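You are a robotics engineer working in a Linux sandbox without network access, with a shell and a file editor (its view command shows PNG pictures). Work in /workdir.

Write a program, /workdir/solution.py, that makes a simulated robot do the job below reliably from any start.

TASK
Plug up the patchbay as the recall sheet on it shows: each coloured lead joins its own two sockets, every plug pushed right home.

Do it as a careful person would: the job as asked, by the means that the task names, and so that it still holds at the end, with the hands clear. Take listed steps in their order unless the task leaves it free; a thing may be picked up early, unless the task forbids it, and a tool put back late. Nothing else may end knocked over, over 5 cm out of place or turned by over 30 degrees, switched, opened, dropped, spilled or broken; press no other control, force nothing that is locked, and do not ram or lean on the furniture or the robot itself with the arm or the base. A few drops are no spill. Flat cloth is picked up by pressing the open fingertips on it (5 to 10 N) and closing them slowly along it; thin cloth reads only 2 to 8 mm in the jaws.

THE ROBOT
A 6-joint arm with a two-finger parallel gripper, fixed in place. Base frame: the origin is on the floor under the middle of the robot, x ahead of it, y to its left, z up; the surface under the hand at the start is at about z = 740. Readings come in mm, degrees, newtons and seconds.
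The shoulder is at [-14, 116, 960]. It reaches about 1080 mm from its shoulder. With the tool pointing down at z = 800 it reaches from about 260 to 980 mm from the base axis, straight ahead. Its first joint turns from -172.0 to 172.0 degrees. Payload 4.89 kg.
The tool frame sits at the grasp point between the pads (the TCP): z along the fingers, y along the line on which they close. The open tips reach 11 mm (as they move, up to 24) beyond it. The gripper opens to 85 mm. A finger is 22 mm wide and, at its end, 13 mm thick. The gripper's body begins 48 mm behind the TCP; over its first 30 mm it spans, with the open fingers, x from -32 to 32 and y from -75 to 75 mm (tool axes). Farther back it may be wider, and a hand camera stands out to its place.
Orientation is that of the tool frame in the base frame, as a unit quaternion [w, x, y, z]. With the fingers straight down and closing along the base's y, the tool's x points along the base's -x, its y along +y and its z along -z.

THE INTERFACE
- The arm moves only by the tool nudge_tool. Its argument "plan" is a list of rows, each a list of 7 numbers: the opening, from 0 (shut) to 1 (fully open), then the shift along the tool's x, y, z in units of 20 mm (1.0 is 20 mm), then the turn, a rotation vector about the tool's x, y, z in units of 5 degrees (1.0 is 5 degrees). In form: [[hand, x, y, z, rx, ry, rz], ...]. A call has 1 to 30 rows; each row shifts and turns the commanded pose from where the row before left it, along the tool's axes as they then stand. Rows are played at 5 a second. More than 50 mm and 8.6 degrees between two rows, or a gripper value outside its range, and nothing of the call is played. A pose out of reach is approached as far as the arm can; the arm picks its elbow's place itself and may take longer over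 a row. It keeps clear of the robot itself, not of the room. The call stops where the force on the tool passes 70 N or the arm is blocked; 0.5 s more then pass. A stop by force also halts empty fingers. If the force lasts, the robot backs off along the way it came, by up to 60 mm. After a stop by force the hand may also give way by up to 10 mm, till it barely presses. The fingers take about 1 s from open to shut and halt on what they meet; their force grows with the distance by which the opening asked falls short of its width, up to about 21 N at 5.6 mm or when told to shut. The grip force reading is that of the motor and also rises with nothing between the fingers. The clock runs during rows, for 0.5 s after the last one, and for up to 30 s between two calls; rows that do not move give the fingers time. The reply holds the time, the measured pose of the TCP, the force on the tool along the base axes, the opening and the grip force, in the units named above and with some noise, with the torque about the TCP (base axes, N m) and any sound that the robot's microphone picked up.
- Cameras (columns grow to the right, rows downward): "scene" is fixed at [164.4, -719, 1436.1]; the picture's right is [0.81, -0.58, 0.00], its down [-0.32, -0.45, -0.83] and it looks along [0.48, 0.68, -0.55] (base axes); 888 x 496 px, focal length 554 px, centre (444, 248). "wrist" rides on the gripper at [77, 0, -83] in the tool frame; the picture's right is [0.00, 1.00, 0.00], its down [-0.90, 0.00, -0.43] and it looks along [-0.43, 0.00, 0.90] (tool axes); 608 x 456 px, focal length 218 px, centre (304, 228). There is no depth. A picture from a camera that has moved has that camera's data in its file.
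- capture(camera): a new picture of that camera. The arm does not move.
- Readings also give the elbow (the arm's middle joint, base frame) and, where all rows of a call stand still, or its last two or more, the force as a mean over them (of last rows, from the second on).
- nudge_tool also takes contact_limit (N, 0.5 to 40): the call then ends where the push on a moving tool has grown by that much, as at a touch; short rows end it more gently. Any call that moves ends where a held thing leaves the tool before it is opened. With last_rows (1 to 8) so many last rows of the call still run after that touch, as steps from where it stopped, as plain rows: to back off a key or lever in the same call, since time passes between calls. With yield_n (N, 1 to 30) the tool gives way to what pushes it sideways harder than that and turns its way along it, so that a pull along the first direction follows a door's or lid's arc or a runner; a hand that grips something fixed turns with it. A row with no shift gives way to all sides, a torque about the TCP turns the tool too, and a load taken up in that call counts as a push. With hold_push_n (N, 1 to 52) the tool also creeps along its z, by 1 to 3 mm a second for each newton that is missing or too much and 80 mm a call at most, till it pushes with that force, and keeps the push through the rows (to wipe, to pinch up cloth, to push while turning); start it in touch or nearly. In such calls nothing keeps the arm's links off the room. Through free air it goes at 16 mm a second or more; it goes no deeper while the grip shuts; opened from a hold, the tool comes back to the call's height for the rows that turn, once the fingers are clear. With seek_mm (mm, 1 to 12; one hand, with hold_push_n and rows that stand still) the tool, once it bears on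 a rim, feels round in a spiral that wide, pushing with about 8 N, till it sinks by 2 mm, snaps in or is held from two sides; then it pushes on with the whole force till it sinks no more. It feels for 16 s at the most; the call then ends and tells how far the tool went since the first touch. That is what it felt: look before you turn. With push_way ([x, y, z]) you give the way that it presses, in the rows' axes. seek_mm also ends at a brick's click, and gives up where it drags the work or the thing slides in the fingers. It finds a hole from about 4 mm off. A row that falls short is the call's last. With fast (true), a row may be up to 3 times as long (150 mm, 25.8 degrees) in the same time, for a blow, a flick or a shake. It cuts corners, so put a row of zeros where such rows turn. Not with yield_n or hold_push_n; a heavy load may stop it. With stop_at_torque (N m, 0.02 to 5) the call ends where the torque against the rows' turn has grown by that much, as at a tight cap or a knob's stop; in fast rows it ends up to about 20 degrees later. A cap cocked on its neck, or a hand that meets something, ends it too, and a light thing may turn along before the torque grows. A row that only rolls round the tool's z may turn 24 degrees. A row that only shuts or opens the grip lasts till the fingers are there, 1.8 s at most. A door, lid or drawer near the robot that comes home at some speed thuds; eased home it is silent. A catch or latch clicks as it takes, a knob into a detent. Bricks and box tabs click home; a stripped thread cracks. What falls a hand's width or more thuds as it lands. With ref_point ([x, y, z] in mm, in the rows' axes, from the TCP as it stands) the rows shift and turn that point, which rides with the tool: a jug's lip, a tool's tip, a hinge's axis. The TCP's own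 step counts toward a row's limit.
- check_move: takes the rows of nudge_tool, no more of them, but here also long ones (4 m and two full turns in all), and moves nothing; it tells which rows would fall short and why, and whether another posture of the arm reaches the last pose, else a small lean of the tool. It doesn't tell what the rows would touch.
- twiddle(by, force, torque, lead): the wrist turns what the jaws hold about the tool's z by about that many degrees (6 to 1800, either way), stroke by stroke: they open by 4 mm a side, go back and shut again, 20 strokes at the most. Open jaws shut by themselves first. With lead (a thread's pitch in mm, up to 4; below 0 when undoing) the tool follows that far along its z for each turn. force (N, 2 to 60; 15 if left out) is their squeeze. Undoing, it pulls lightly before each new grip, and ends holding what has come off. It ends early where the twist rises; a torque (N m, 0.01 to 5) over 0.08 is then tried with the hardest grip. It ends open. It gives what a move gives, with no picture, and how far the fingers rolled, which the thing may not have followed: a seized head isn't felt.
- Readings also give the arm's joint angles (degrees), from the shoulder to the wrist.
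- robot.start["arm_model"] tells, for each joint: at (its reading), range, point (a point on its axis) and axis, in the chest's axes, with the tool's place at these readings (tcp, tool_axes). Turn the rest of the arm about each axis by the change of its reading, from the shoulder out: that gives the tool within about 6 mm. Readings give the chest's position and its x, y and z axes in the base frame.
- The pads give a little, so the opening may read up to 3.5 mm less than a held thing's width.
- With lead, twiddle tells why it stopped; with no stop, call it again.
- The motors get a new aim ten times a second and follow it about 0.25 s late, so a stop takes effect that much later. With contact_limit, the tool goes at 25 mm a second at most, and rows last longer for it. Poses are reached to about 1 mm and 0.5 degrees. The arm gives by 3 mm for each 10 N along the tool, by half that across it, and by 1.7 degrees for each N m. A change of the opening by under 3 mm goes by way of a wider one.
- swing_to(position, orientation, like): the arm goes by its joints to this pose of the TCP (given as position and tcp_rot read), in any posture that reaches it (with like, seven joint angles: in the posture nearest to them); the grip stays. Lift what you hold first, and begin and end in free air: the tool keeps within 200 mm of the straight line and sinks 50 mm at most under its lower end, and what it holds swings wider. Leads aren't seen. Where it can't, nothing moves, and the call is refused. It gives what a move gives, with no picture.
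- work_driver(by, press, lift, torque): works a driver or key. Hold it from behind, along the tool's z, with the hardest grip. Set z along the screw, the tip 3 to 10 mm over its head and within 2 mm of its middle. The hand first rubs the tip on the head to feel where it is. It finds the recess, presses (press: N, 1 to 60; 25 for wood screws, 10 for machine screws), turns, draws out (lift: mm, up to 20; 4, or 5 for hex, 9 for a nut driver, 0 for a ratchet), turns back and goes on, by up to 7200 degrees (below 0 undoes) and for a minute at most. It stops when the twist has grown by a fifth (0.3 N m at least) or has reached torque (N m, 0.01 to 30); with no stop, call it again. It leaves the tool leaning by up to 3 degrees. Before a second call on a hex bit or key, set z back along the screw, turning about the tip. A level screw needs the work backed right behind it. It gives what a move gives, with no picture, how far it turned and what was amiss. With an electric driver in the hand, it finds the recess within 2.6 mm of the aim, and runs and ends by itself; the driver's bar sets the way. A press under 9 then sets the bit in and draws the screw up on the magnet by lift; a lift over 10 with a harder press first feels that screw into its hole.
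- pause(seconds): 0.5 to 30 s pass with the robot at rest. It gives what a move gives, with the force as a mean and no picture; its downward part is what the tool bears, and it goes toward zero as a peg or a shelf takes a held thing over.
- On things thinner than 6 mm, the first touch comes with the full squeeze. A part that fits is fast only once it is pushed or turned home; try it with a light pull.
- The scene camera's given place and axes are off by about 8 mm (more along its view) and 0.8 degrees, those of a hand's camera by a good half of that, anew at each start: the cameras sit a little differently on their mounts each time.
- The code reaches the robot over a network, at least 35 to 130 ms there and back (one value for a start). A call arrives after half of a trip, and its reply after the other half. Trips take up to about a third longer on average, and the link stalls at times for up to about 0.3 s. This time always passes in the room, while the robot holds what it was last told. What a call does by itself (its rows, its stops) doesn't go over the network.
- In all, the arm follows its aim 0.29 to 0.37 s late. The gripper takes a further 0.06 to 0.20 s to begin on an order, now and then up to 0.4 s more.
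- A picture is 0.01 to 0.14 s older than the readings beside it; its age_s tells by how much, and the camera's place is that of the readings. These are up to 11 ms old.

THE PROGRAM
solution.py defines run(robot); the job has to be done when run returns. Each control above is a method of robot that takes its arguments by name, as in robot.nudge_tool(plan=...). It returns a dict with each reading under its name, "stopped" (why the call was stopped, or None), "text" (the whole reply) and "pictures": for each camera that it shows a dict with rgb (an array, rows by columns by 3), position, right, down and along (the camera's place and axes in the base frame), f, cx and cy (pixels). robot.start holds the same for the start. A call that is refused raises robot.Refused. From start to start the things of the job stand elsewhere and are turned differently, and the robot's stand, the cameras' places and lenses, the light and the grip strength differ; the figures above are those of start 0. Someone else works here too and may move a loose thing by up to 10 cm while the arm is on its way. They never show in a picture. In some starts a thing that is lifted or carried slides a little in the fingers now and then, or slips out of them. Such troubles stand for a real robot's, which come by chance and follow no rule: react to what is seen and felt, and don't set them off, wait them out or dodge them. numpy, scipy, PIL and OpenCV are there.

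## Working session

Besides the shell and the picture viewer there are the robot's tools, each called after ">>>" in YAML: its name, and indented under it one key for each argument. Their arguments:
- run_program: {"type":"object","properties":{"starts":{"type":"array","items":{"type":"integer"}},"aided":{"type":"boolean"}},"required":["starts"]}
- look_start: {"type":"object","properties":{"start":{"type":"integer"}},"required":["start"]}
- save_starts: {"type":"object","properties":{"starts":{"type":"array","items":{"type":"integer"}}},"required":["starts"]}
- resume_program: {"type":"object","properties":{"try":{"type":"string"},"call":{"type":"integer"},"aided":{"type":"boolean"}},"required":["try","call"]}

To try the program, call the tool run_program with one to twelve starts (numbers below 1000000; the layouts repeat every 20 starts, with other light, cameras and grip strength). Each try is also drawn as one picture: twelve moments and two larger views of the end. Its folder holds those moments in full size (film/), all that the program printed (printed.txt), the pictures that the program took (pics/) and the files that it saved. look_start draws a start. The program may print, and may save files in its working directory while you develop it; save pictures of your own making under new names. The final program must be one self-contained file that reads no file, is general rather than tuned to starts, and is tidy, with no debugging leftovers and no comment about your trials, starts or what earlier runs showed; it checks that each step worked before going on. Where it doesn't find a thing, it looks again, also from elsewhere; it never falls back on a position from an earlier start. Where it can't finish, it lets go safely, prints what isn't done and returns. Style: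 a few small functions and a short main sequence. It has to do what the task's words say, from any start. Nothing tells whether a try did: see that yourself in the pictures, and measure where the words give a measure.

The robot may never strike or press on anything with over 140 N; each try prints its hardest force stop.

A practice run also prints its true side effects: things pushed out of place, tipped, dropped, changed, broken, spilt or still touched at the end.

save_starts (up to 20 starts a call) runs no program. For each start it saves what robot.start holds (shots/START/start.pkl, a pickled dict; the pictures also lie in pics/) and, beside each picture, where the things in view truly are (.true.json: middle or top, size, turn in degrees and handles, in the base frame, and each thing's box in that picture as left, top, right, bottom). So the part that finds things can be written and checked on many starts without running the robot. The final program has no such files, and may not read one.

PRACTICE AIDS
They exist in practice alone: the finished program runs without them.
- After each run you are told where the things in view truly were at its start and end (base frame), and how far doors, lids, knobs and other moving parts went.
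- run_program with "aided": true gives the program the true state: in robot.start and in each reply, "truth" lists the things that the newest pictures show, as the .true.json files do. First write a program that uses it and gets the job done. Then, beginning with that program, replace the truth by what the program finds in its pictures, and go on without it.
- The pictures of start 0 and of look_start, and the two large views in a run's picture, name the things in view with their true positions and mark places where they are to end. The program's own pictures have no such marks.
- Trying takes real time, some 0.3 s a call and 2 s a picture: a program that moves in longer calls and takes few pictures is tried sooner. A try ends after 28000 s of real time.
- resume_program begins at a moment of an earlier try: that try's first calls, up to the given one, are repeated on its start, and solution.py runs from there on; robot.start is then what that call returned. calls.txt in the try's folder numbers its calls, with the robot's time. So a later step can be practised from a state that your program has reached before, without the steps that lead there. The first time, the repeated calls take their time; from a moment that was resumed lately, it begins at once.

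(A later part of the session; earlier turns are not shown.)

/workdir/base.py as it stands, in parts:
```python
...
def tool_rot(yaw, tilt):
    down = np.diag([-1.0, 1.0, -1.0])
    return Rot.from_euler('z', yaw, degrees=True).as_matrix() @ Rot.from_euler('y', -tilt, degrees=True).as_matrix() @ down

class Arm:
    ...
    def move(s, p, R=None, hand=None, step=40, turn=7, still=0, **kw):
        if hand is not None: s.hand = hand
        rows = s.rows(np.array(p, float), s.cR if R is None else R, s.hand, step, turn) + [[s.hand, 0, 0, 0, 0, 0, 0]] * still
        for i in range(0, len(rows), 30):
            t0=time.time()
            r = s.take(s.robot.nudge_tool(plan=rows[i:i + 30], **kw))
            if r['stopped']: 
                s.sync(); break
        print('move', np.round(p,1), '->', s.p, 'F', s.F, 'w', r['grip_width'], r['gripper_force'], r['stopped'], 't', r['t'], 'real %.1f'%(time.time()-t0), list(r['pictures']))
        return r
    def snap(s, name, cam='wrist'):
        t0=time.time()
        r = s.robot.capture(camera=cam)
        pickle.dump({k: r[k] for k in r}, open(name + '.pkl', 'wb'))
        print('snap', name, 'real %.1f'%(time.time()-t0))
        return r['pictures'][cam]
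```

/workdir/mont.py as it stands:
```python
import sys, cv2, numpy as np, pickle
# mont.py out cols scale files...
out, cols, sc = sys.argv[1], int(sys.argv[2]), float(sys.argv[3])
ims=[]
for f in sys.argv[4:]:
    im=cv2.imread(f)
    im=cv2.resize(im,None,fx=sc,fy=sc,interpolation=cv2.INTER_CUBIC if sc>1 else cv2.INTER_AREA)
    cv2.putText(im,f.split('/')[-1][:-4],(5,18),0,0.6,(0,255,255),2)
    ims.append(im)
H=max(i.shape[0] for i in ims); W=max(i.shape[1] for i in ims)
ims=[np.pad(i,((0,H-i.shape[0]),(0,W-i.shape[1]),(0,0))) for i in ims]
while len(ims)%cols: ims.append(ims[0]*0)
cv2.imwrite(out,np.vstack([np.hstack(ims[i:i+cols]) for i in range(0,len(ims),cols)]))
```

View /workdir/tmp/a.png

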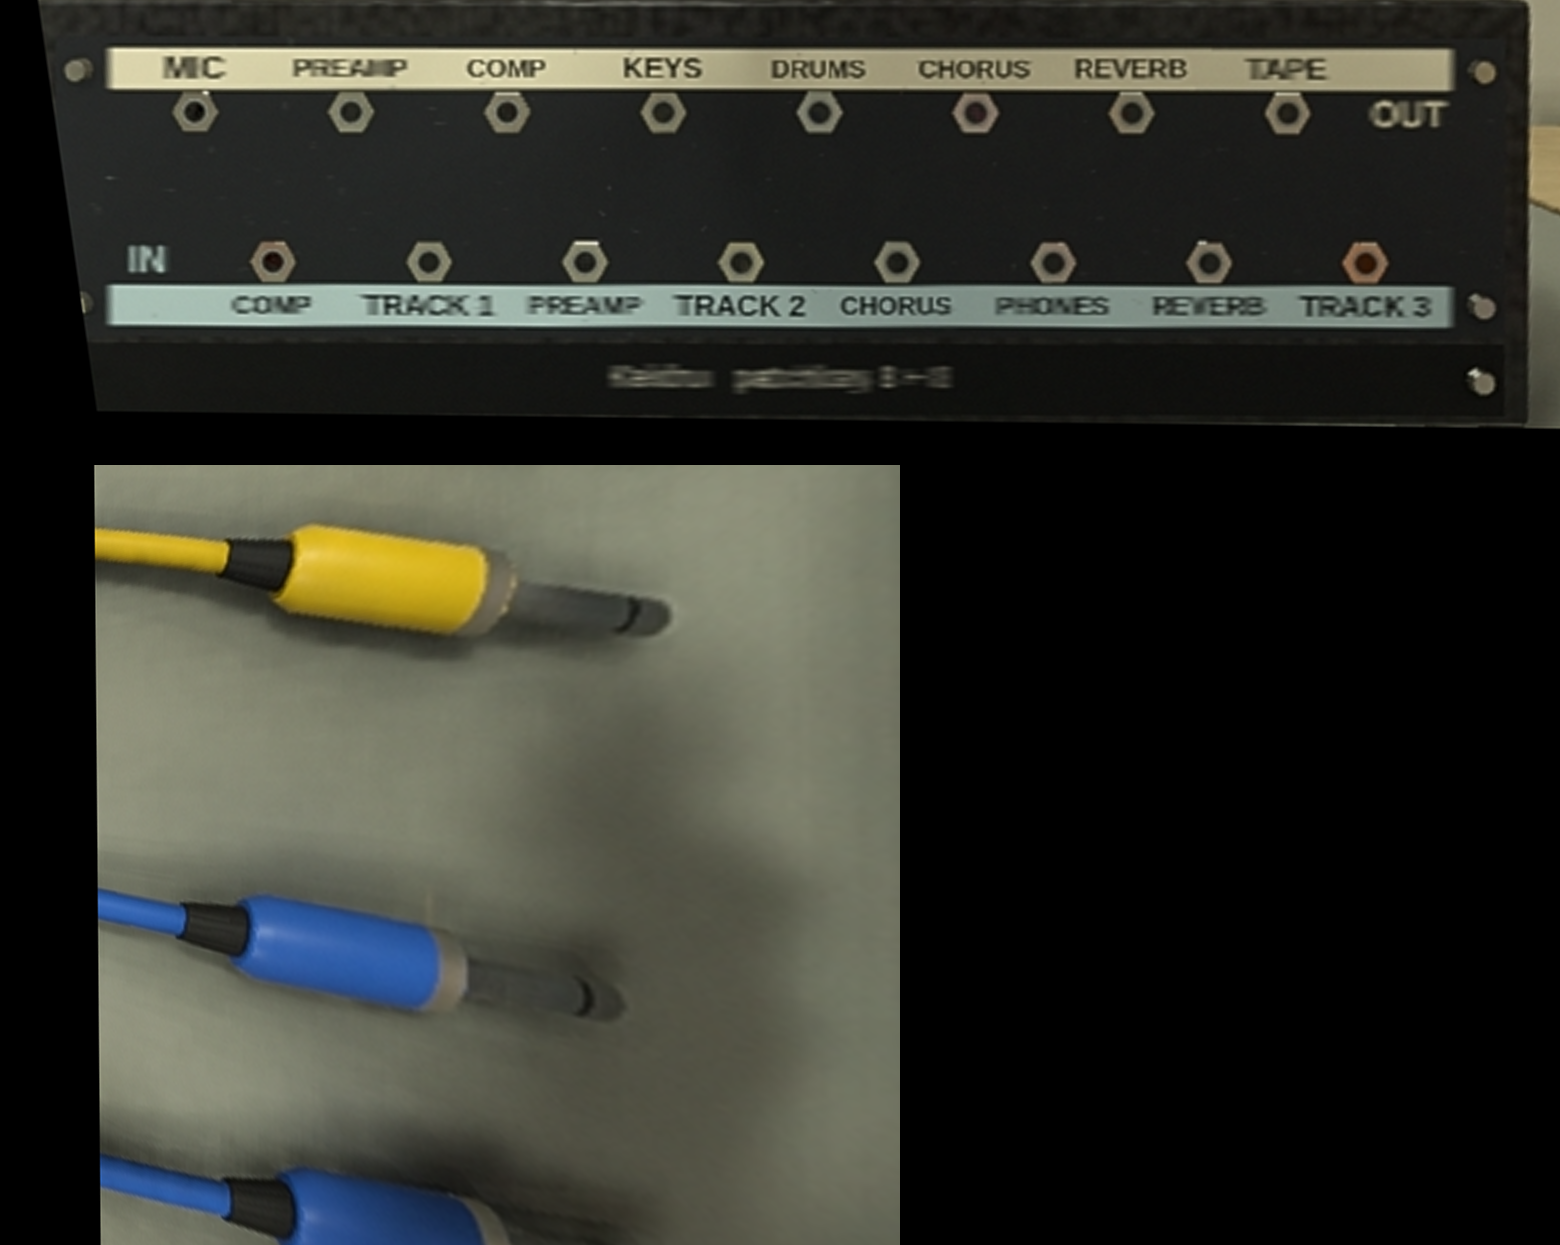

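```bash
cd /workdir; python3 - <<'E'
s=open('base.py').read()
s=s.replace("""        print('move', np.round(p,1), '->', s.p, 'F', s.F, 'w', r['grip_width'], r['gripper_force'], r['stopped'], 't', r['t'], 'real %.1f'%(time.time()-t0), list(r['pictures']))""",
"""        extra=[l for l in r['text'].split('\\n') if l.split(':')[0] not in ('t','position','tcp_rot','ft_force','ft_torque','grip_width','gripper_force','joint angles','elbow',"joints allow a turn about the tool's z of",'chest position','chest axes')]
        print('mv', np.round(p,1), s.p, 'F', s.F, r['ft_torque'], 'w', r['grip_width'], r['gripper_force'], r['stopped'], 't', r['t'], extra)""")
s=s.replace("""        print('snap', name, 'real %.1f'%(time.time()-t0))\n""","""        s.truth=r.get('truth')\n""")
open('base.py','w').write(s)
E
cat > main.py <<'E'
PAD=np.array([2.2,0,20.8])
def show(a,col):
    print([(t['centre'],t['yaw'],t['tilt']) for t in a.truth if t['name']==col+' jack plug'])
def run(robot):
    a = Arm(robot)
    T=20
    yaw=-8; d=np.array([np.cos(np.radians(yaw)),np.sin(np.radians(yaw)),0])
    G=np.array([713,-34,747.])-12*d
    R=tool_rot(yaw,T); p=G-R@PAD
    a.move(p+[0,0,150],R,hand=30/85)
    a.move(p+[0,0,12],R,still=2)
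    a.snap('g0')
    a.move(p-[0,0,6],R,step=2,contact_limit=4)
    a.move(a.p+[0,0,2],R,still=2)
    a.move(a.cp,R,hand=0,still=3)
    g=a.R.T@(G-a.p); print('grasp in tool',g)
    a.snap('g1'); show(a,'yellow')
    a.move(a.cp+[0,0,60],still=2)
    a.snap('g2'); show(a,'yellow')
    S=np.array([817.5,-83.2,802.6]); yaw=0.9; d=np.array([np.cos(np.radians(yaw)),np.sin(np.radians(yaw)),0])
    R=tool_rot(yaw,T)
    p=S-49*d-R@g
    a.move(p-10*d,R,still=2)
    a.snap('g3'); show(a,'yellow'); a.snap('s3','scene'); 
    a.move(p-3*d+(p-10*d-a.p),R,still=2)
    for k in range(18):
        a.move(a.cp+2*d,still=2)
        if np.linalg.norm(a.F)>30: break
    a.snap('g4'); show(a,'yellow')
    a.move(a.cp-3*d,still=2)
    a.move(a.cp,hand=28/85,still=3)
    a.move(a.cp-R[:,2]*50,still=2)
    a.snap('g5'); show(a,'yellow'); a.snap('s5','scene'); 
E
cat base.py main.py > solution.py
```

```text
(no output)
```

>>> run_program:
  starts: [0]
  aided: true

```text
start 0: the program ran to its end; ended at 48 s after 37 calls; force stops 0; side effects: none; picture: runs/004_start0/film.png
truly, at the start (base frame, mm): green patch lead middle [644.0, 296.0, 743.0]; green jack plug middle [772.0, 333.0, 747.0], turned -84.0 degrees; green jack plug middle [793.0, 291.0, 747.0], turned -84.0 degrees; red patch lead middle [574.0, 190.0, 743.0]; red jack plug middle [719.0, 221.0, 747.0], turned -86.0 degrees; red jack plug middle [706.0, 176.0, 747.0], turned -86.0 degrees; white patch lead middle [580.0, 95.0, 743.0]; white jack plug middle [713.0, 99.0, 747.0], turned -98.0 degrees; white jack plug middle [723.0, 53.0, 747.0], turned -98.0 degrees; yellow patch lead middle [587.0, 7.0, 743.0]; yellow jack plug middle [735.0, 7.0, 747.0], turned -98.0 degrees; yellow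 jack plug middle [713.0, -34.0, 747.0], turned -98.0 degrees; blue patch lead middle [573.0, -94.0, 743.0]; blue jack plug middle [706.0, -96.0, 747.0], turned -101.0 degrees; blue jack plug middle [713.0, -142.0, 747.0], turned -101.0 degrees; pink patch lead middle [593.0, -206.0, 743.0]
truly, at the end (base frame, mm): green patch lead middle [644.0, 296.0, 743.0]; green jack plug middle [772.0, 333.0, 747.0], turned -84.0 degrees; green jack plug middle [793.0, 291.0, 747.0], turned -84.0 degrees; red patch lead middle [574.0, 190.0, 743.0]; red jack plug middle [719.0, 221.0, 747.0], turned -86.0 degrees; red jack plug middle [706.0, 176.0, 747.0], turned -86.0 degrees; white patch lead middle [580.0, 95.0, 743.0]; white jack plug middle [713.0, 99.0, 747.0], turned -98.0 degrees; white jack plug middle [723.0, 53.0, 747.0], turned -98.0 degrees; yellow patch lead middle [665.0, -76.0, 761.0]; yellow jack plug middle [771.0, 28.0, 747.0], turned -62.0 degrees; yellow jack plug middle [810.0, -84.0, 802.0], turned -89.0 degrees; blue patch lead middle [573.0, -94.0, 743.0]; blue jack plug middle [706.0, -96.0, 747.0], turned -101.0 degrees; blue jack plug middle [713.0, -142.0, 747.0], turned -101.0 degrees; pink patch lead middle [593.0, -206.0, 743.0]
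None t 24.1 ['mean force: [-0.09, -0.63, -0.51]']
mv [774.2 -83.6 823.1] [773.6 -84.1 823. ] F [-2.1  0.1 -0.9] [0.02, 0.01, 0.01] w 13.9 20.7 None t 25.6 ['mean force: [-2.13, -0.22, -0.13]']
mv [776.2 -83.6 823.1] [774.9 -84.1 823.2] F [-4.3  0.   0.2] [0.01, 0.1, -0.03] w 13.9 21.2 None t 27.0 ['mean force: [-4.17, 0.07, 0.29]']
mv [778.2 -83.5 823.1] [776.5 -83.8 823. ] F [-3.8 -0.6  0. ] [-0.03, 0.05, -0.06] w 13.9 20.3 None t 28.4 ['mean force: [-2.94, -0.72, 0.07]']
mv [780.2 -83.5 823.1] [779.4 -83.8 823.3] F [-1.5  0.  -2.7] [-0.02, 0.12, -0.01] w 13.9 21.5 None t 29.8 ['mean force: [-3.17, -1.01, -1.52]']
mv [782.2 -83.5 823.1] [780.8 -83.8 823. ] F [-6.3 -0.3  0.1] [0.02, 0.09, -0.01] w 13.9 20.8 None t 31.2 ['mean force: [-5.63, -0.83, 0.29]']
mv [784.2 -83.5 823.1] [782.7 -84.  822.7] F [-6.8 -1.5 -1.3] [0.0, 0.18, -0.01] w 13.9 20.9 None t 32.6 ['mean force: [-8.02, -0.88, -0.64]']
mv [786.2 -83.4 823.1] [783.2 -84.2 822.2] F [-11.6   0.9   0.9] [-0.01, 0.19, 0.03] w 13.9 20.8 None t 34.1 ['mean force: [-10.52, 0.04, 0.47]']
mv [788.2 -83.4 823.1] [785.9 -83.9 822.3] F [-8.8 -0.6  0.7] [-0.01, 0.18, 0.04] w 13.9 20.4 None t 35.5 ['mean force: [-8.97, -0.09, -0.49]']
mv [790.2 -83.4 823.1] [787.9 -83.7 822.4] F [-9.6 -0.5 -0.6] [0.01, 0.23, -0.02] w 13.9 20.6 None t 36.9 ['mean force: [-9.23, 0.01, -0.52]']
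mv [792.2 -83.3 823.1] [789.4 -83.8 822.6] F [-9.5  0.1  0.3] [0.01, 0.16, 0.07] w 13.9 20.7 None t 38.3 ['mean force: [-8.87, 0.08, -0.02]']
mv [794.2 -83.3 823.1] [791.7 -84.  822.6] F [-7.7  0.9 -0.1] [-0.02, 0.22, 0.02] w 13.9 20.7 None t 39.7 ['mean force: [-9.03, -0.04, -0.87]', 'heard: snap']
mv [796.2 -83.3 823.1] [793.1 -83.9 822.8] F [-9.2 -0.2 -0.6] [0.01, 0.21, 0.04] w 13.9 21.1 None t 41.1 ['mean force: [-9.06, 0.71, -1.12]']
mv [798.2 -83.2 823.1] [793.5 -83.9 822.8] F [-16.2   0.    0.3] [-0.02, 0.29, 0.06] w 13.9 21.1 None t 42.5 ['mean force: [-15.14, 0.16, -0.04]']
[([771.0, 28.0, 747.0], -62.0, 90), ([810.0, -84.0, 802.0], -89.0, 90)]
mv [795.2 -83.3 823.1] [793.4 -83.9 822.8] F [-9.5 -0.1 -0.9] [-0.07, 0.23, 0.05] w 13.9 20.4 None t 44.1 ['mean force: [-9.24, -0.72, -0.79]']
mv [795.2 -83.3 823.1] [793.4 -83.9 822.8] F [ 0.4 -0.1 -0.1] [0.02, 0.02, -0.02] w 28.4 0.2 None t 46.5 ['mean force: [-0.12, 0.18, -0.05]']
mv [778.1 -83.5 870. ] [778.6 -84.6 869.1] F [0.5 0.2 0. ] [-0.02, 0.03, 0.01] w 28.4 0.1 None t 48.1 ['mean force: [-0.35, -0.32, 0.1]']
[([771.0, 28.0, 747.0], -62.0, 90), ([810.0, -84.0, 802.0], -89.0, 90)]
```

```bash
cd /workdir; head -20 runs/004_start0/printed.txt | cut -c1-260; ls runs/004_start0/pics | grep png | tr '\n' ' '; P=runs/004_start0/pics; python3 mont.py tmp/a.png 3 1 $(ls $P/*.png | tail -n +3)
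```

```text
mv [696.1 -31.6 917.3] [698.4 -33.2 916.7] F [ 0.4  0.3 -0.1] [0.03, -0.02, 0.0] w 30.5 0.0 None t 3.6 []
mv [696.1 -31.6 779.3] [696.3 -33.8 779.8] F [-0.1  0.3 -0.2] [0.02, 0.01, 0.01] w 30.5 0.1 None t 5.7 ['mean force: [0.54, -0.19, -0.34]']
mv [696.1 -31.6 761.3] [696.2 -32.  765.8] F [-0.2 -0.5  0.6] [0.01, 0.01, 0.0] w 30.5 0.0 stopped in row 9: the force on the tool changed by as much as was asked; the commanded pose now lies on the row's line, as far along as the tool got t 8.3 ["stopped in r
mv [696.2 -32.  767.8] [695.7 -32.  768. ] F [-0.3  0.2  0.3] [-0.01, 0.01, 0.01] w 30.5 0.1 None t 9.8 ['mean force: [-0.06, -0.11, 0.28]']
mv [696.2 -32.  767.8] [695.5 -32.1 768.1] F [-0.3 -1.   0.5] [0.0, 0.0, 0.02] w 13.9 20.9 None t 11.8 ['mean force: [0.03, 0.0, 0.17]']
grasp in tool [ 2.08135764  0.54187182 21.72982842]
[([735.0, 7.0, 747.0], -98.0, 90), ([713.0, -35.0, 747.0], -98.0, 90)]
mv [696.2 -32.  827.8] [694.5 -31.6 828.4] F [-0.5 -0.4 -0.9] [-0.01, 0.0, -0.01] w 13.9 20.7 None t 13.5 ['mean force: [-0.56, 0.22, -0.02]']
[([736.0, 9.0, 747.0], -98.0, 90), ([712.0, -34.0, 808.0], -98.0, 90)]
mv [753.  -84.8 823.7] [750.9 -85.6 824.4] F [-0.2  0.6 -0.9] [-0.01, 0.01, 0.0] w 13.9 21.0 None t 15.3 ['mean force: [1.0, 0.06, -0.52]']
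[([765.0, 22.0, 747.0], -72.0, 90), ([769.0, -85.0, 804.0], -89.0, 90)]
mv [762.2 -83.8 823.1] [761.1 -84.7 823.5] F [-0.1  0.9 -0.5] [0.0, -0.01, 0.0] w 13.9 21.0 None t 17.1 ['mean force: [0.49, 0.09, -0.21]']
mv [764.2 -83.8 823.1] [763.6 -84.4 823.4] F [ 0.4  0.4 -0.9] [0.02, 0.02, -0.01] w 13.9 20.6 None t 18.5 ['mean force: [0.0, -0.02, -0.13]']
mv [766.2 -83.7 823.1] [765.9 -83.9 823.4] F [-0.6 -0.4 -0.7] [-0.03, -0.01, -0.04] w 13.9 21.3 None t 19.9 ['mean force: [-0.08, 0.2, -0.26]']
mv [768.2 -83.7 823.1] [767.1 -83.9 823.2] F [-0.3 -1.1 -1.1] [-0.02, -0.01, -0.02] w 13.9 20.5 None t 21.3 ['mean force: [-0.34, -0.47, -0.63]']
mv [770.2 -83.7 823.1] [770.5 -83.9 823.2] F [ 0.4  0.1 -0.5] [0.0, 0.0, -0.01] w 13.9 21.1 None t 22.7 ['mean force: [-0.19, -0.12, -0.31]']
mv [772.2 -83.6 823.1] [771.7 -83.9 823. ] F [ 0.8 -0.1 -0.8] [-0.01, 0.0, -0.02] w 13.9 21.2 None t 24.1 ['mean force: [-0.09, -0.63, -0.51]']
mv [774.2 -83.6 823.1] [773.6 -84.1 823. ] F [-2.1  0.1 -0.9] [0.02, 0.01, 0.01] w 13.9 20.7 None t 25.6 ['mean force: [-2.13, -0.22, -0.13]']
mv [776.2 -83.6 823.1] [774.9 -84.1 823.2] F [-4.3  0.   0.2] [0.01, 0.1, -0.03] w 13.9 21.2 None t 27.0 ['mean force: [-4.17, 0.07, 0.29]']
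mv [778.2 -83.5 823.1] [776.5 -83.8 823. ] F [-3.8 -0.6  0. ] [-0.03, 0.05, -0.06] w 13.9 20.3 None t 28.4 ['mean force: [-2.94, -0.72, 0.07]']
000_scene.png 000_wrist.png 004_wrist.png 009_wrist.png 011_wrist.png 013_wrist.png 014_scene.png 038_wrist.png 043_wrist.png 044_scene.png 
```

View /workdir/tmp/a.png

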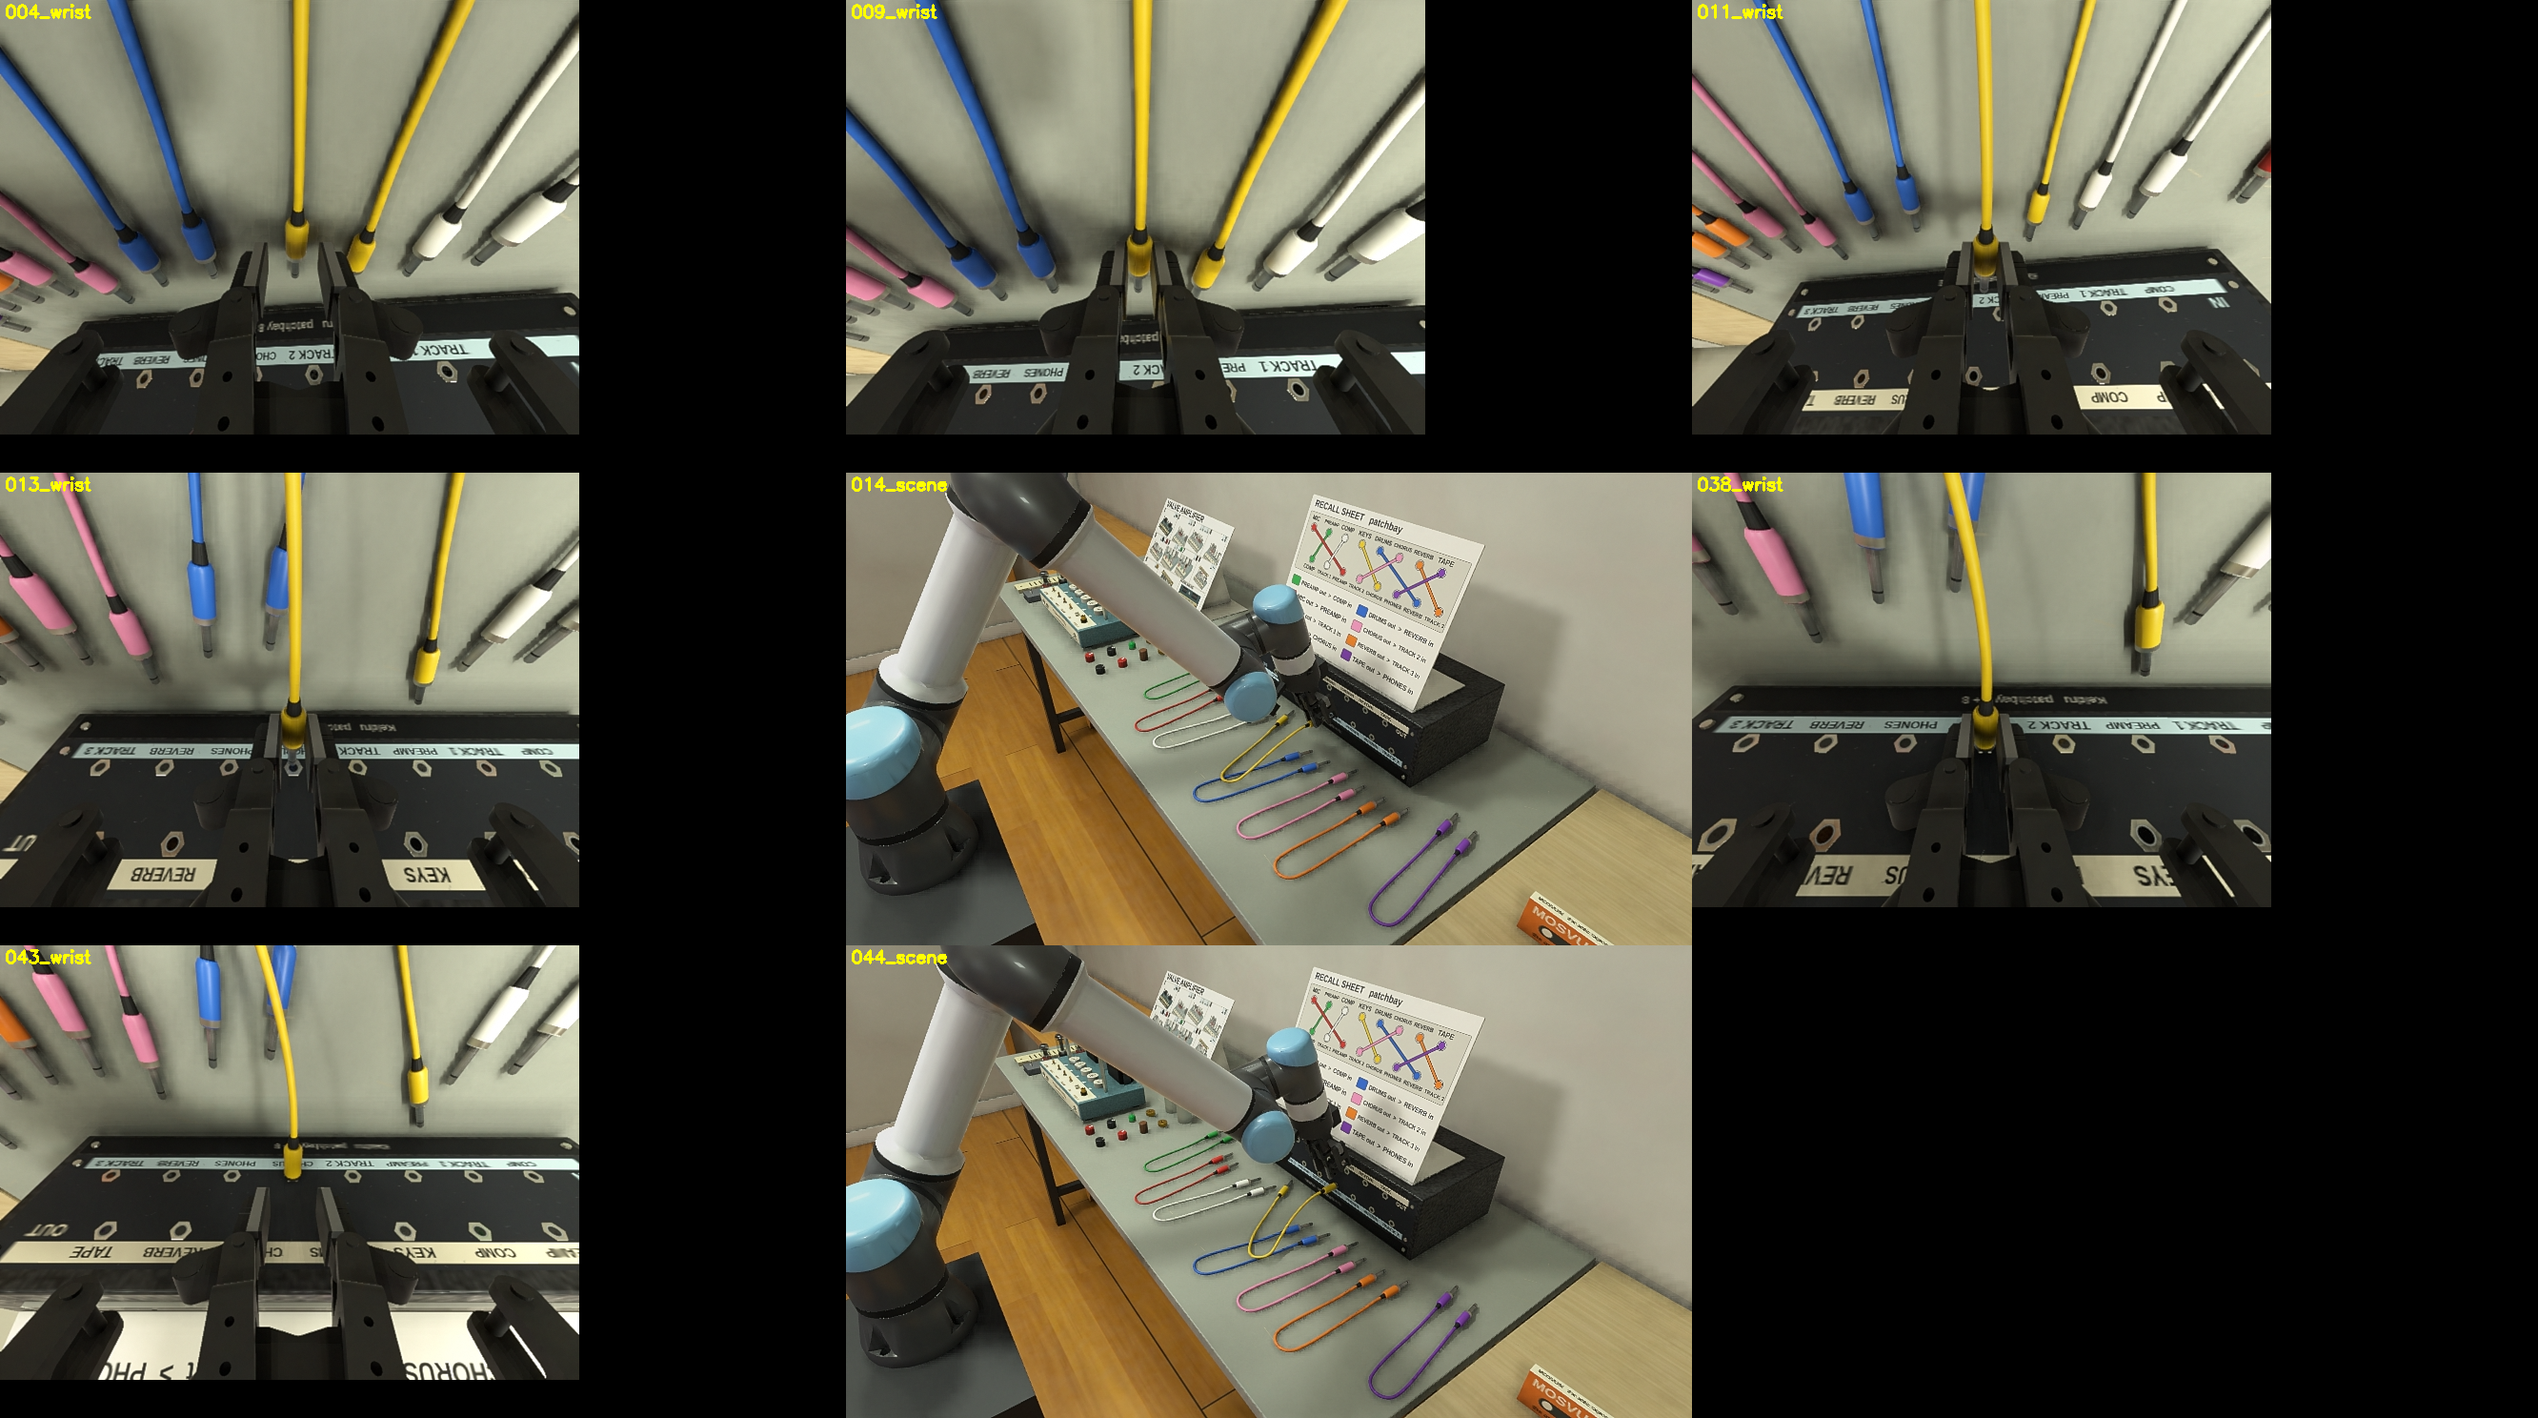

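```bash
cd /workdir; mkdir -p src; cat > src/a_geo.py <<'E'
import cv2
import numpy as np
from scipy import ndimage
from scipy.optimize import least_squares, linear_sum_assignment
from scipy.spatial.transform import Rotation

UP = np.array([0.0, 0.0, 1.0])

# The patchbay, in mm: two staggered rows of eight sockets, each row beside a light label strip.
PITCH, ROW_GAP, LOW_ROW = 52.0, 50.0, 62.5
SOCKETS = np.array([[0.0, PITCH * (3.75 - i - 0.5 * low), LOW_ROW + ROW_GAP * (1 - low)]
                    for low in (0, 1) for i in range(8)])


def turn(axis, degrees):
    return Rotation.from_euler(axis, degrees, degrees=True).as_matrix()


def tool_rot(yaw, tilt):
    """The tool heading `yaw`, its fingers swung forward from straight down by `tilt`."""
    return turn("z", yaw) @ turn("y", -tilt) @ np.diag([-1.0, 1.0, -1.0])


class View:
    """A picture with its camera; `mount` corrects the camera's given place and axes."""

    def __init__(self, picture, mount=np.zeros(6)):
        self.picture, self.rgb, self.f = picture, picture["rgb"], picture["f"]
        axes = np.column_stack([picture[k] for k in ("right", "down", "along")])
        self.eye = picture["position"] + axes @ mount[:3]
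        self.axes = axes @ Rotation.from_rotvec(mount[3:], degrees=True).as_matrix()
        self.centre = np.array([picture["cx"], picture["cy"]]) - 0.5

    def pixel(self, points):
        q = (points - self.eye) @ self.axes
        return self.centre + self.f * q[..., :2] / np.maximum(q[..., 2:], 1e-3)

    def sample(self, image, points):
        uv = self.pixel(points).astype(np.float32)
        return cv2.remap(image, uv[..., 0], uv[..., 1], cv2.INTER_LINEAR)

    def grey(self):
        return self.rgb.astype(np.float32).mean(axis=2)


class Rack:
    """The rack's frame: origin on the table under the middle of the sockets, x into the panel."""

    def __init__(self, pose):
        self.pose, self.origin, self.yaw = np.array(pose), np.array(pose[:3]), pose[3]
        self.axes = turn("z", self.yaw)
        self.inward, self.table = self.axes[:, 0], pose[2]

    def at(self, local):
        return self.origin + np.asarray(local, float) @ self.axes.T

    def local(self, point):
        return (point - self.origin) @ self.axes


def spot_rack(view, table):
    """Search the table for the two light strips on the dark panel; gives the rack and its contrast."""
    along = np.linspace(-215, 215, 15)
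    strips = (LOW_ROW - 14.6, LOW_ROW + ROW_GAP + 14.6)
    light = [(y, z) for y in np.r_[along, [-218, 218] * 3] for z in strips]
    dark = [(y, z) for y in along for z in (30, 75, 100, 142)] + [(y, z) for y in [-229, 229] * 3 for z in strips]
    y, z = np.array(light + dark).T
    grey = cv2.GaussianBlur(view.grey(), (0, 0), 0.7)

    def best(xs, ys, yaws):
        found = []
        for yaw in yaws:
            places = np.stack(np.meshgrid(xs, ys, [table]), -1).reshape(-1, 1, 3)
            seen = np.minimum(view.sample(grey, places + np.column_stack([0 * y, y, z]) @ turn("z", yaw).T), 130)
            score = seen[:, :len(light)].mean(1) - seen[:, len(light):].mean(1)
            found.append((score.max(), *places[score.argmax(), 0], yaw))
        return max(found)

    _, x0, y0, _, yaw = best(np.arange(450, 1100, 8), np.arange(-450, 451, 15), np.arange(-30, 31, 3))
    near = np.arange(-20, 21)
    score, *pose = best(x0 + near, y0 + 2 * near, yaw + near[::2] / 5)
    return Rack(pose), score


def nut_pattern(step):
    """A socket's hexagonal nut with its dark hole, and the part of it that is compared."""
    y, z = np.meshgrid(*[np.arange(-8, 8.01, step)] * 2)
    flats = np.max([abs(y * np.cos(a) + z * np.sin(a)) for a in np.radians([30, 90, 150])], axis=0)
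    nut = cv2.GaussianBlur(((flats < 6.4) & (np.hypot(y, z) > 3.5)).astype(np.float32), (0, 0), 0.5 / step)
    return nut, ((abs(z) < 5.5) & (abs(y) < 8)).astype(np.float32)


def find_nuts(view, rack, reach):
    """The pixels of the empty sockets seen within `reach` mm of where the rack has them."""
    step, grey, found = 0.25, np.sqrt(view.grey()), {}
    nut, mask = nut_pattern(step)
    y, z = np.meshgrid(*[np.arange(-8 - reach, 8.01 + reach, step)] * 2)
    for i, socket in enumerate(SOCKETS):
        points = rack.at(socket + np.stack([0 * y, y, z], -1))
        fit = cv2.matchTemplate(view.sample(grey, points), nut, cv2.TM_CCOEFF_NORMED, mask=mask)
        fit = np.nan_to_num(fit, posinf=0, neginf=0)
        row, col = np.unravel_index(fit.argmax(), fit.shape)
        if fit.max() > 0.75 and 0 < min(row, col) and max(row, col) < len(fit) - 1:
            found[i] = view.pixel(points[row + len(nut) // 2, col + len(nut) // 2])
    return found


def calibrate(pictures, rack, mount):
    """Fit the rack's pose and the hand camera's mount to the sockets in these pictures."""
    x = np.r_[rack.pose, mount]
    for reach in (10, 4):
        nuts = [find_nuts(View(p, x[4:]), Rack(x[:4]), reach) for p in pictures]

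        def misses(x):
            places = Rack(x[:4]).at(SOCKETS)
            off = [View(p, x[4:]).pixel(places[list(n)]) - list(n.values()) for p, n in zip(pictures, nuts) if n]
            return np.r_[np.concatenate(off).ravel(), x[4:] / np.repeat([25, 3], 3)] if off else x * 0

        fit = least_squares(misses, x, loss="soft_l1", f_scale=0.3)
        x = fit.x
    return Rack(x[:4]), x[4:], [len(n) for n in nuts], np.median(abs(fit.fun))
E
cat > tmp/t1.py <<'E'
import pickle,sys,time
exec(open('src/a_geo.py').read())
np.set_printoptions(precision=2,suppress=True)
P={k:pickle.load(open(f'runs/003_start0/{k}.pkl','rb'))['pictures']['wrist'] for k in ['v0','v1','v2','v3','v4','v5']}
for k in ['v1','v2','v5']:
    t=time.time(); r,s=spot_rack(View(P[k]),740); print(r.pose,s,time.time()-t)
t=time.time(); r,m,n,e=calibrate([P[k] for k in ['v1','v2','v3','v4','v5']],r,np.zeros(6)); print(r.pose,m,n,e,time.time()-t)
E
python3 tmp/t1.py
```

```text
[812.  -30.  740.   -2.2] 91.125565 2.5892889499664307
[815.  -43.  740.    1.2] 97.20622 2.0222995281219482
[823.  -50.  740.    2.4] 71.962265 1.9616913795471191
[816.47 -40.58 740.37   0.93] [ 1.03  0.38  3.09 -0.43  0.06 -0.15] [16, 16, 9, 9, 9] 0.05601661786684531 4.782580852508545
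```

```bash
cd /workdir; cat > src/c_arm.py <<'E'


class Arm:
    """The arm's latest readings, and straight moves of the TCP in the base frame."""

    def __init__(self, robot):
        self.robot, self.opening, self.mount = robot, 85.0, np.zeros(6)
        self.note(robot.start)

    def note(self, reply):
        w, x, y, z = reply["tcp_rot"]
        self.reply, self.width = reply, reply["grip_width"]
        self.pos, self.rot = np.array(reply["position"]), Rotation.from_quat([x, y, z, w]).as_matrix()
        self.force = np.array(reply.get("mean force", reply["ft_force"]))
        return reply

    def move(self, pos, rot=None, step=30.0, still=0, **options):
        """Go straight to a pose in rows of at most `step` mm; False if the robot stopped the move."""
        twist = Rotation.from_matrix(self.rot.T @ (self.rot if rot is None else rot)).as_rotvec(degrees=True)
        shift = self.rot.T @ (pos - self.pos)
        count = int(np.ceil(max(np.linalg.norm(shift) / step, np.linalg.norm(twist) / 6, 1)))
        rows = []
        for i in range(count):
            along = Rotation.from_rotvec(-twist * i / count, degrees=True).apply(shift)
            rows.append([self.opening / 85, *(along / count / 20).tolist(), *(twist / count / 5).tolist()])
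        rows += [[self.opening / 85, 0, 0, 0, 0, 0, 0]] * still
        return not any(self.note(self.robot.nudge_tool(plan=rows[i:i + 30], **options))["stopped"]
                       for i in range(0, len(rows), 30))

    def picture(self):
        return self.robot.capture(camera="wrist")["pictures"]["wrist"]
E
cat > tmp/main.py <<'E'
import pickle
def run(robot):
    a = Arm(robot); D={}
    def snap(k):
        r=robot.capture(camera='wrist'); D[k]=dict(pic=r['pictures']['wrist'],truth=r.get('truth'),pos=a.pos,rot=a.rot); return D[k]['pic']
    a.move(np.array([450,0,1020.]),tool_rot(0,45),step=45,still=1)
    p=snap('far')
    rack,s=spot_rack(View(p),740); print(rack.pose,s)
    rack,m,n,e=calibrate([p],rack,np.zeros(6)); print(rack.pose.round(1),m.round(2),n,e)
    a.move(rack.at([-120,0,415]),tool_rot(rack.yaw,65),step=45,still=1); snap('sheet')
    ps=[]
    for i,(x,y,z,yaw,tilt) in enumerate([(-110,0,200,0,62),(-90,-60,170,35,45),(-90,60,170,-35,45),(-60,0,160,0,25)]):
        a.move(rack.at([x,y,z]),tool_rot(rack.yaw+yaw,tilt),step=45,still=2); ps.append(snap(f'cal{i}'))
    rack,m,n,e=calibrate(ps,rack,np.zeros(6)); print(rack.pose.round(2),m.round(2),n,e)
    D['rack']=rack.pose; D['mount']=m
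    for i,y in enumerate([330,110,-110,-330]):
        a.move(rack.at([-110,y,200]),tool_rot(rack.yaw,5),step=45,still=1); snap(f'top{i}')
    a.opening=30
    for i,y in enumerate([-200,40,200]):
        a.move(rack.at([-110,y,90]),tool_rot(rack.yaw,20),step=45,still=1); snap(f'low{i}')
    pickle.dump(D,open('survey.pkl','wb'))
E
cat src/a_geo.py src/c_arm.py tmp/main.py > solution.py
```

```text
(no output)
```

>>> run_program:
  starts: [9]
  aided: true

```text
start 9: the program ran to its end; ended at 36 s after 26 calls; force stops 0; side effects: none; picture: runs/005_start9/film.png
truly, at the start (base frame, mm): green patch lead middle [407.0, 282.0, 743.0]; green jack plug middle [540.0, 289.0, 747.0], turned -97.0 degrees; green jack plug middle [551.0, 243.0, 747.0], turned -97.0 degrees; red patch lead middle [431.0, 172.0, 743.0]; red jack plug middle [579.0, 190.0, 747.0], turned -91.0 degrees; red jack plug middle [562.0, 147.0, 747.0], turned -91.0 degrees; white patch lead middle [427.0, 100.0, 743.0]; white jack plug middle [560.0, 114.0, 747.0], turned -94.0 degrees; white jack plug middle [572.0, 68.0, 747.0], turned -94.0 degrees; yellow patch lead middle [393.0, 36.0, 743.0]; yellow jack plug middle [538.0, 3.0, 747.0], turned -111.0 degrees; yellow jack plug middle [507.0, -32.0, 747.0], turned -111.0 degrees; blue patch lead middle [427.0, -88.0, 743.0]; blue jack plug middle [560.0, -88.0, 747.0], turned -100.0 degrees; blue jack plug middle [568.0, -134.0, 747.0], turned -100.0 degrees; pink patch lead middle [396.0, -201.0, 743.0]
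truly, at the end (base frame, mm): green patch lead middle [407.0, 282.0, 743.0]; green jack plug middle [540.0, 289.0, 747.0], turned -97.0 degrees; green jack plug middle [551.0, 243.0, 747.0], turned -97.0 degrees; red patch lead middle [431.0, 172.0, 743.0]; red jack plug middle [579.0, 190.0, 747.0], turned -91.0 degrees; red jack plug middle [562.0, 147.0, 747.0], turned -91.0 degrees; white patch lead middle [427.0, 100.0, 743.0]; white jack plug middle [560.0, 114.0, 747.0], turned -94.0 degrees; white jack plug middle [572.0, 68.0, 747.0], turned -94.0 degrees; yellow patch lead middle [393.0, 36.0, 743.0]; yellow jack plug middle [538.0, 3.0, 747.0], turned -111.0 degrees; yellow jack plug middle [507.0, -32.0, 747.0], turned -111.0 degrees; blue patch lead middle [427.0, -88.0, 743.0]; blue jack plug middle [560.0, -88.0, 747.0], turned -100.0 degrees; blue jack plug middle [568.0, -134.0, 747.0], turned -100.0 degrees; pink patch lead middle [396.0, -201.0, 743.0]
[663.  -97.  740.    5.2] 91.97858
[ 657.6 -100.3  747.9    6.9] [ 0.    0.    0.   -0.19 -0.07 -0.2 ] [16] 0.004538144231560182
[ 660.88 -107.77  739.51    6.68] [-6.42 -7.38  6.13 -0.26 -0.28 -0.13] [16, 16, 15, 16] 0.02308161814804066
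```

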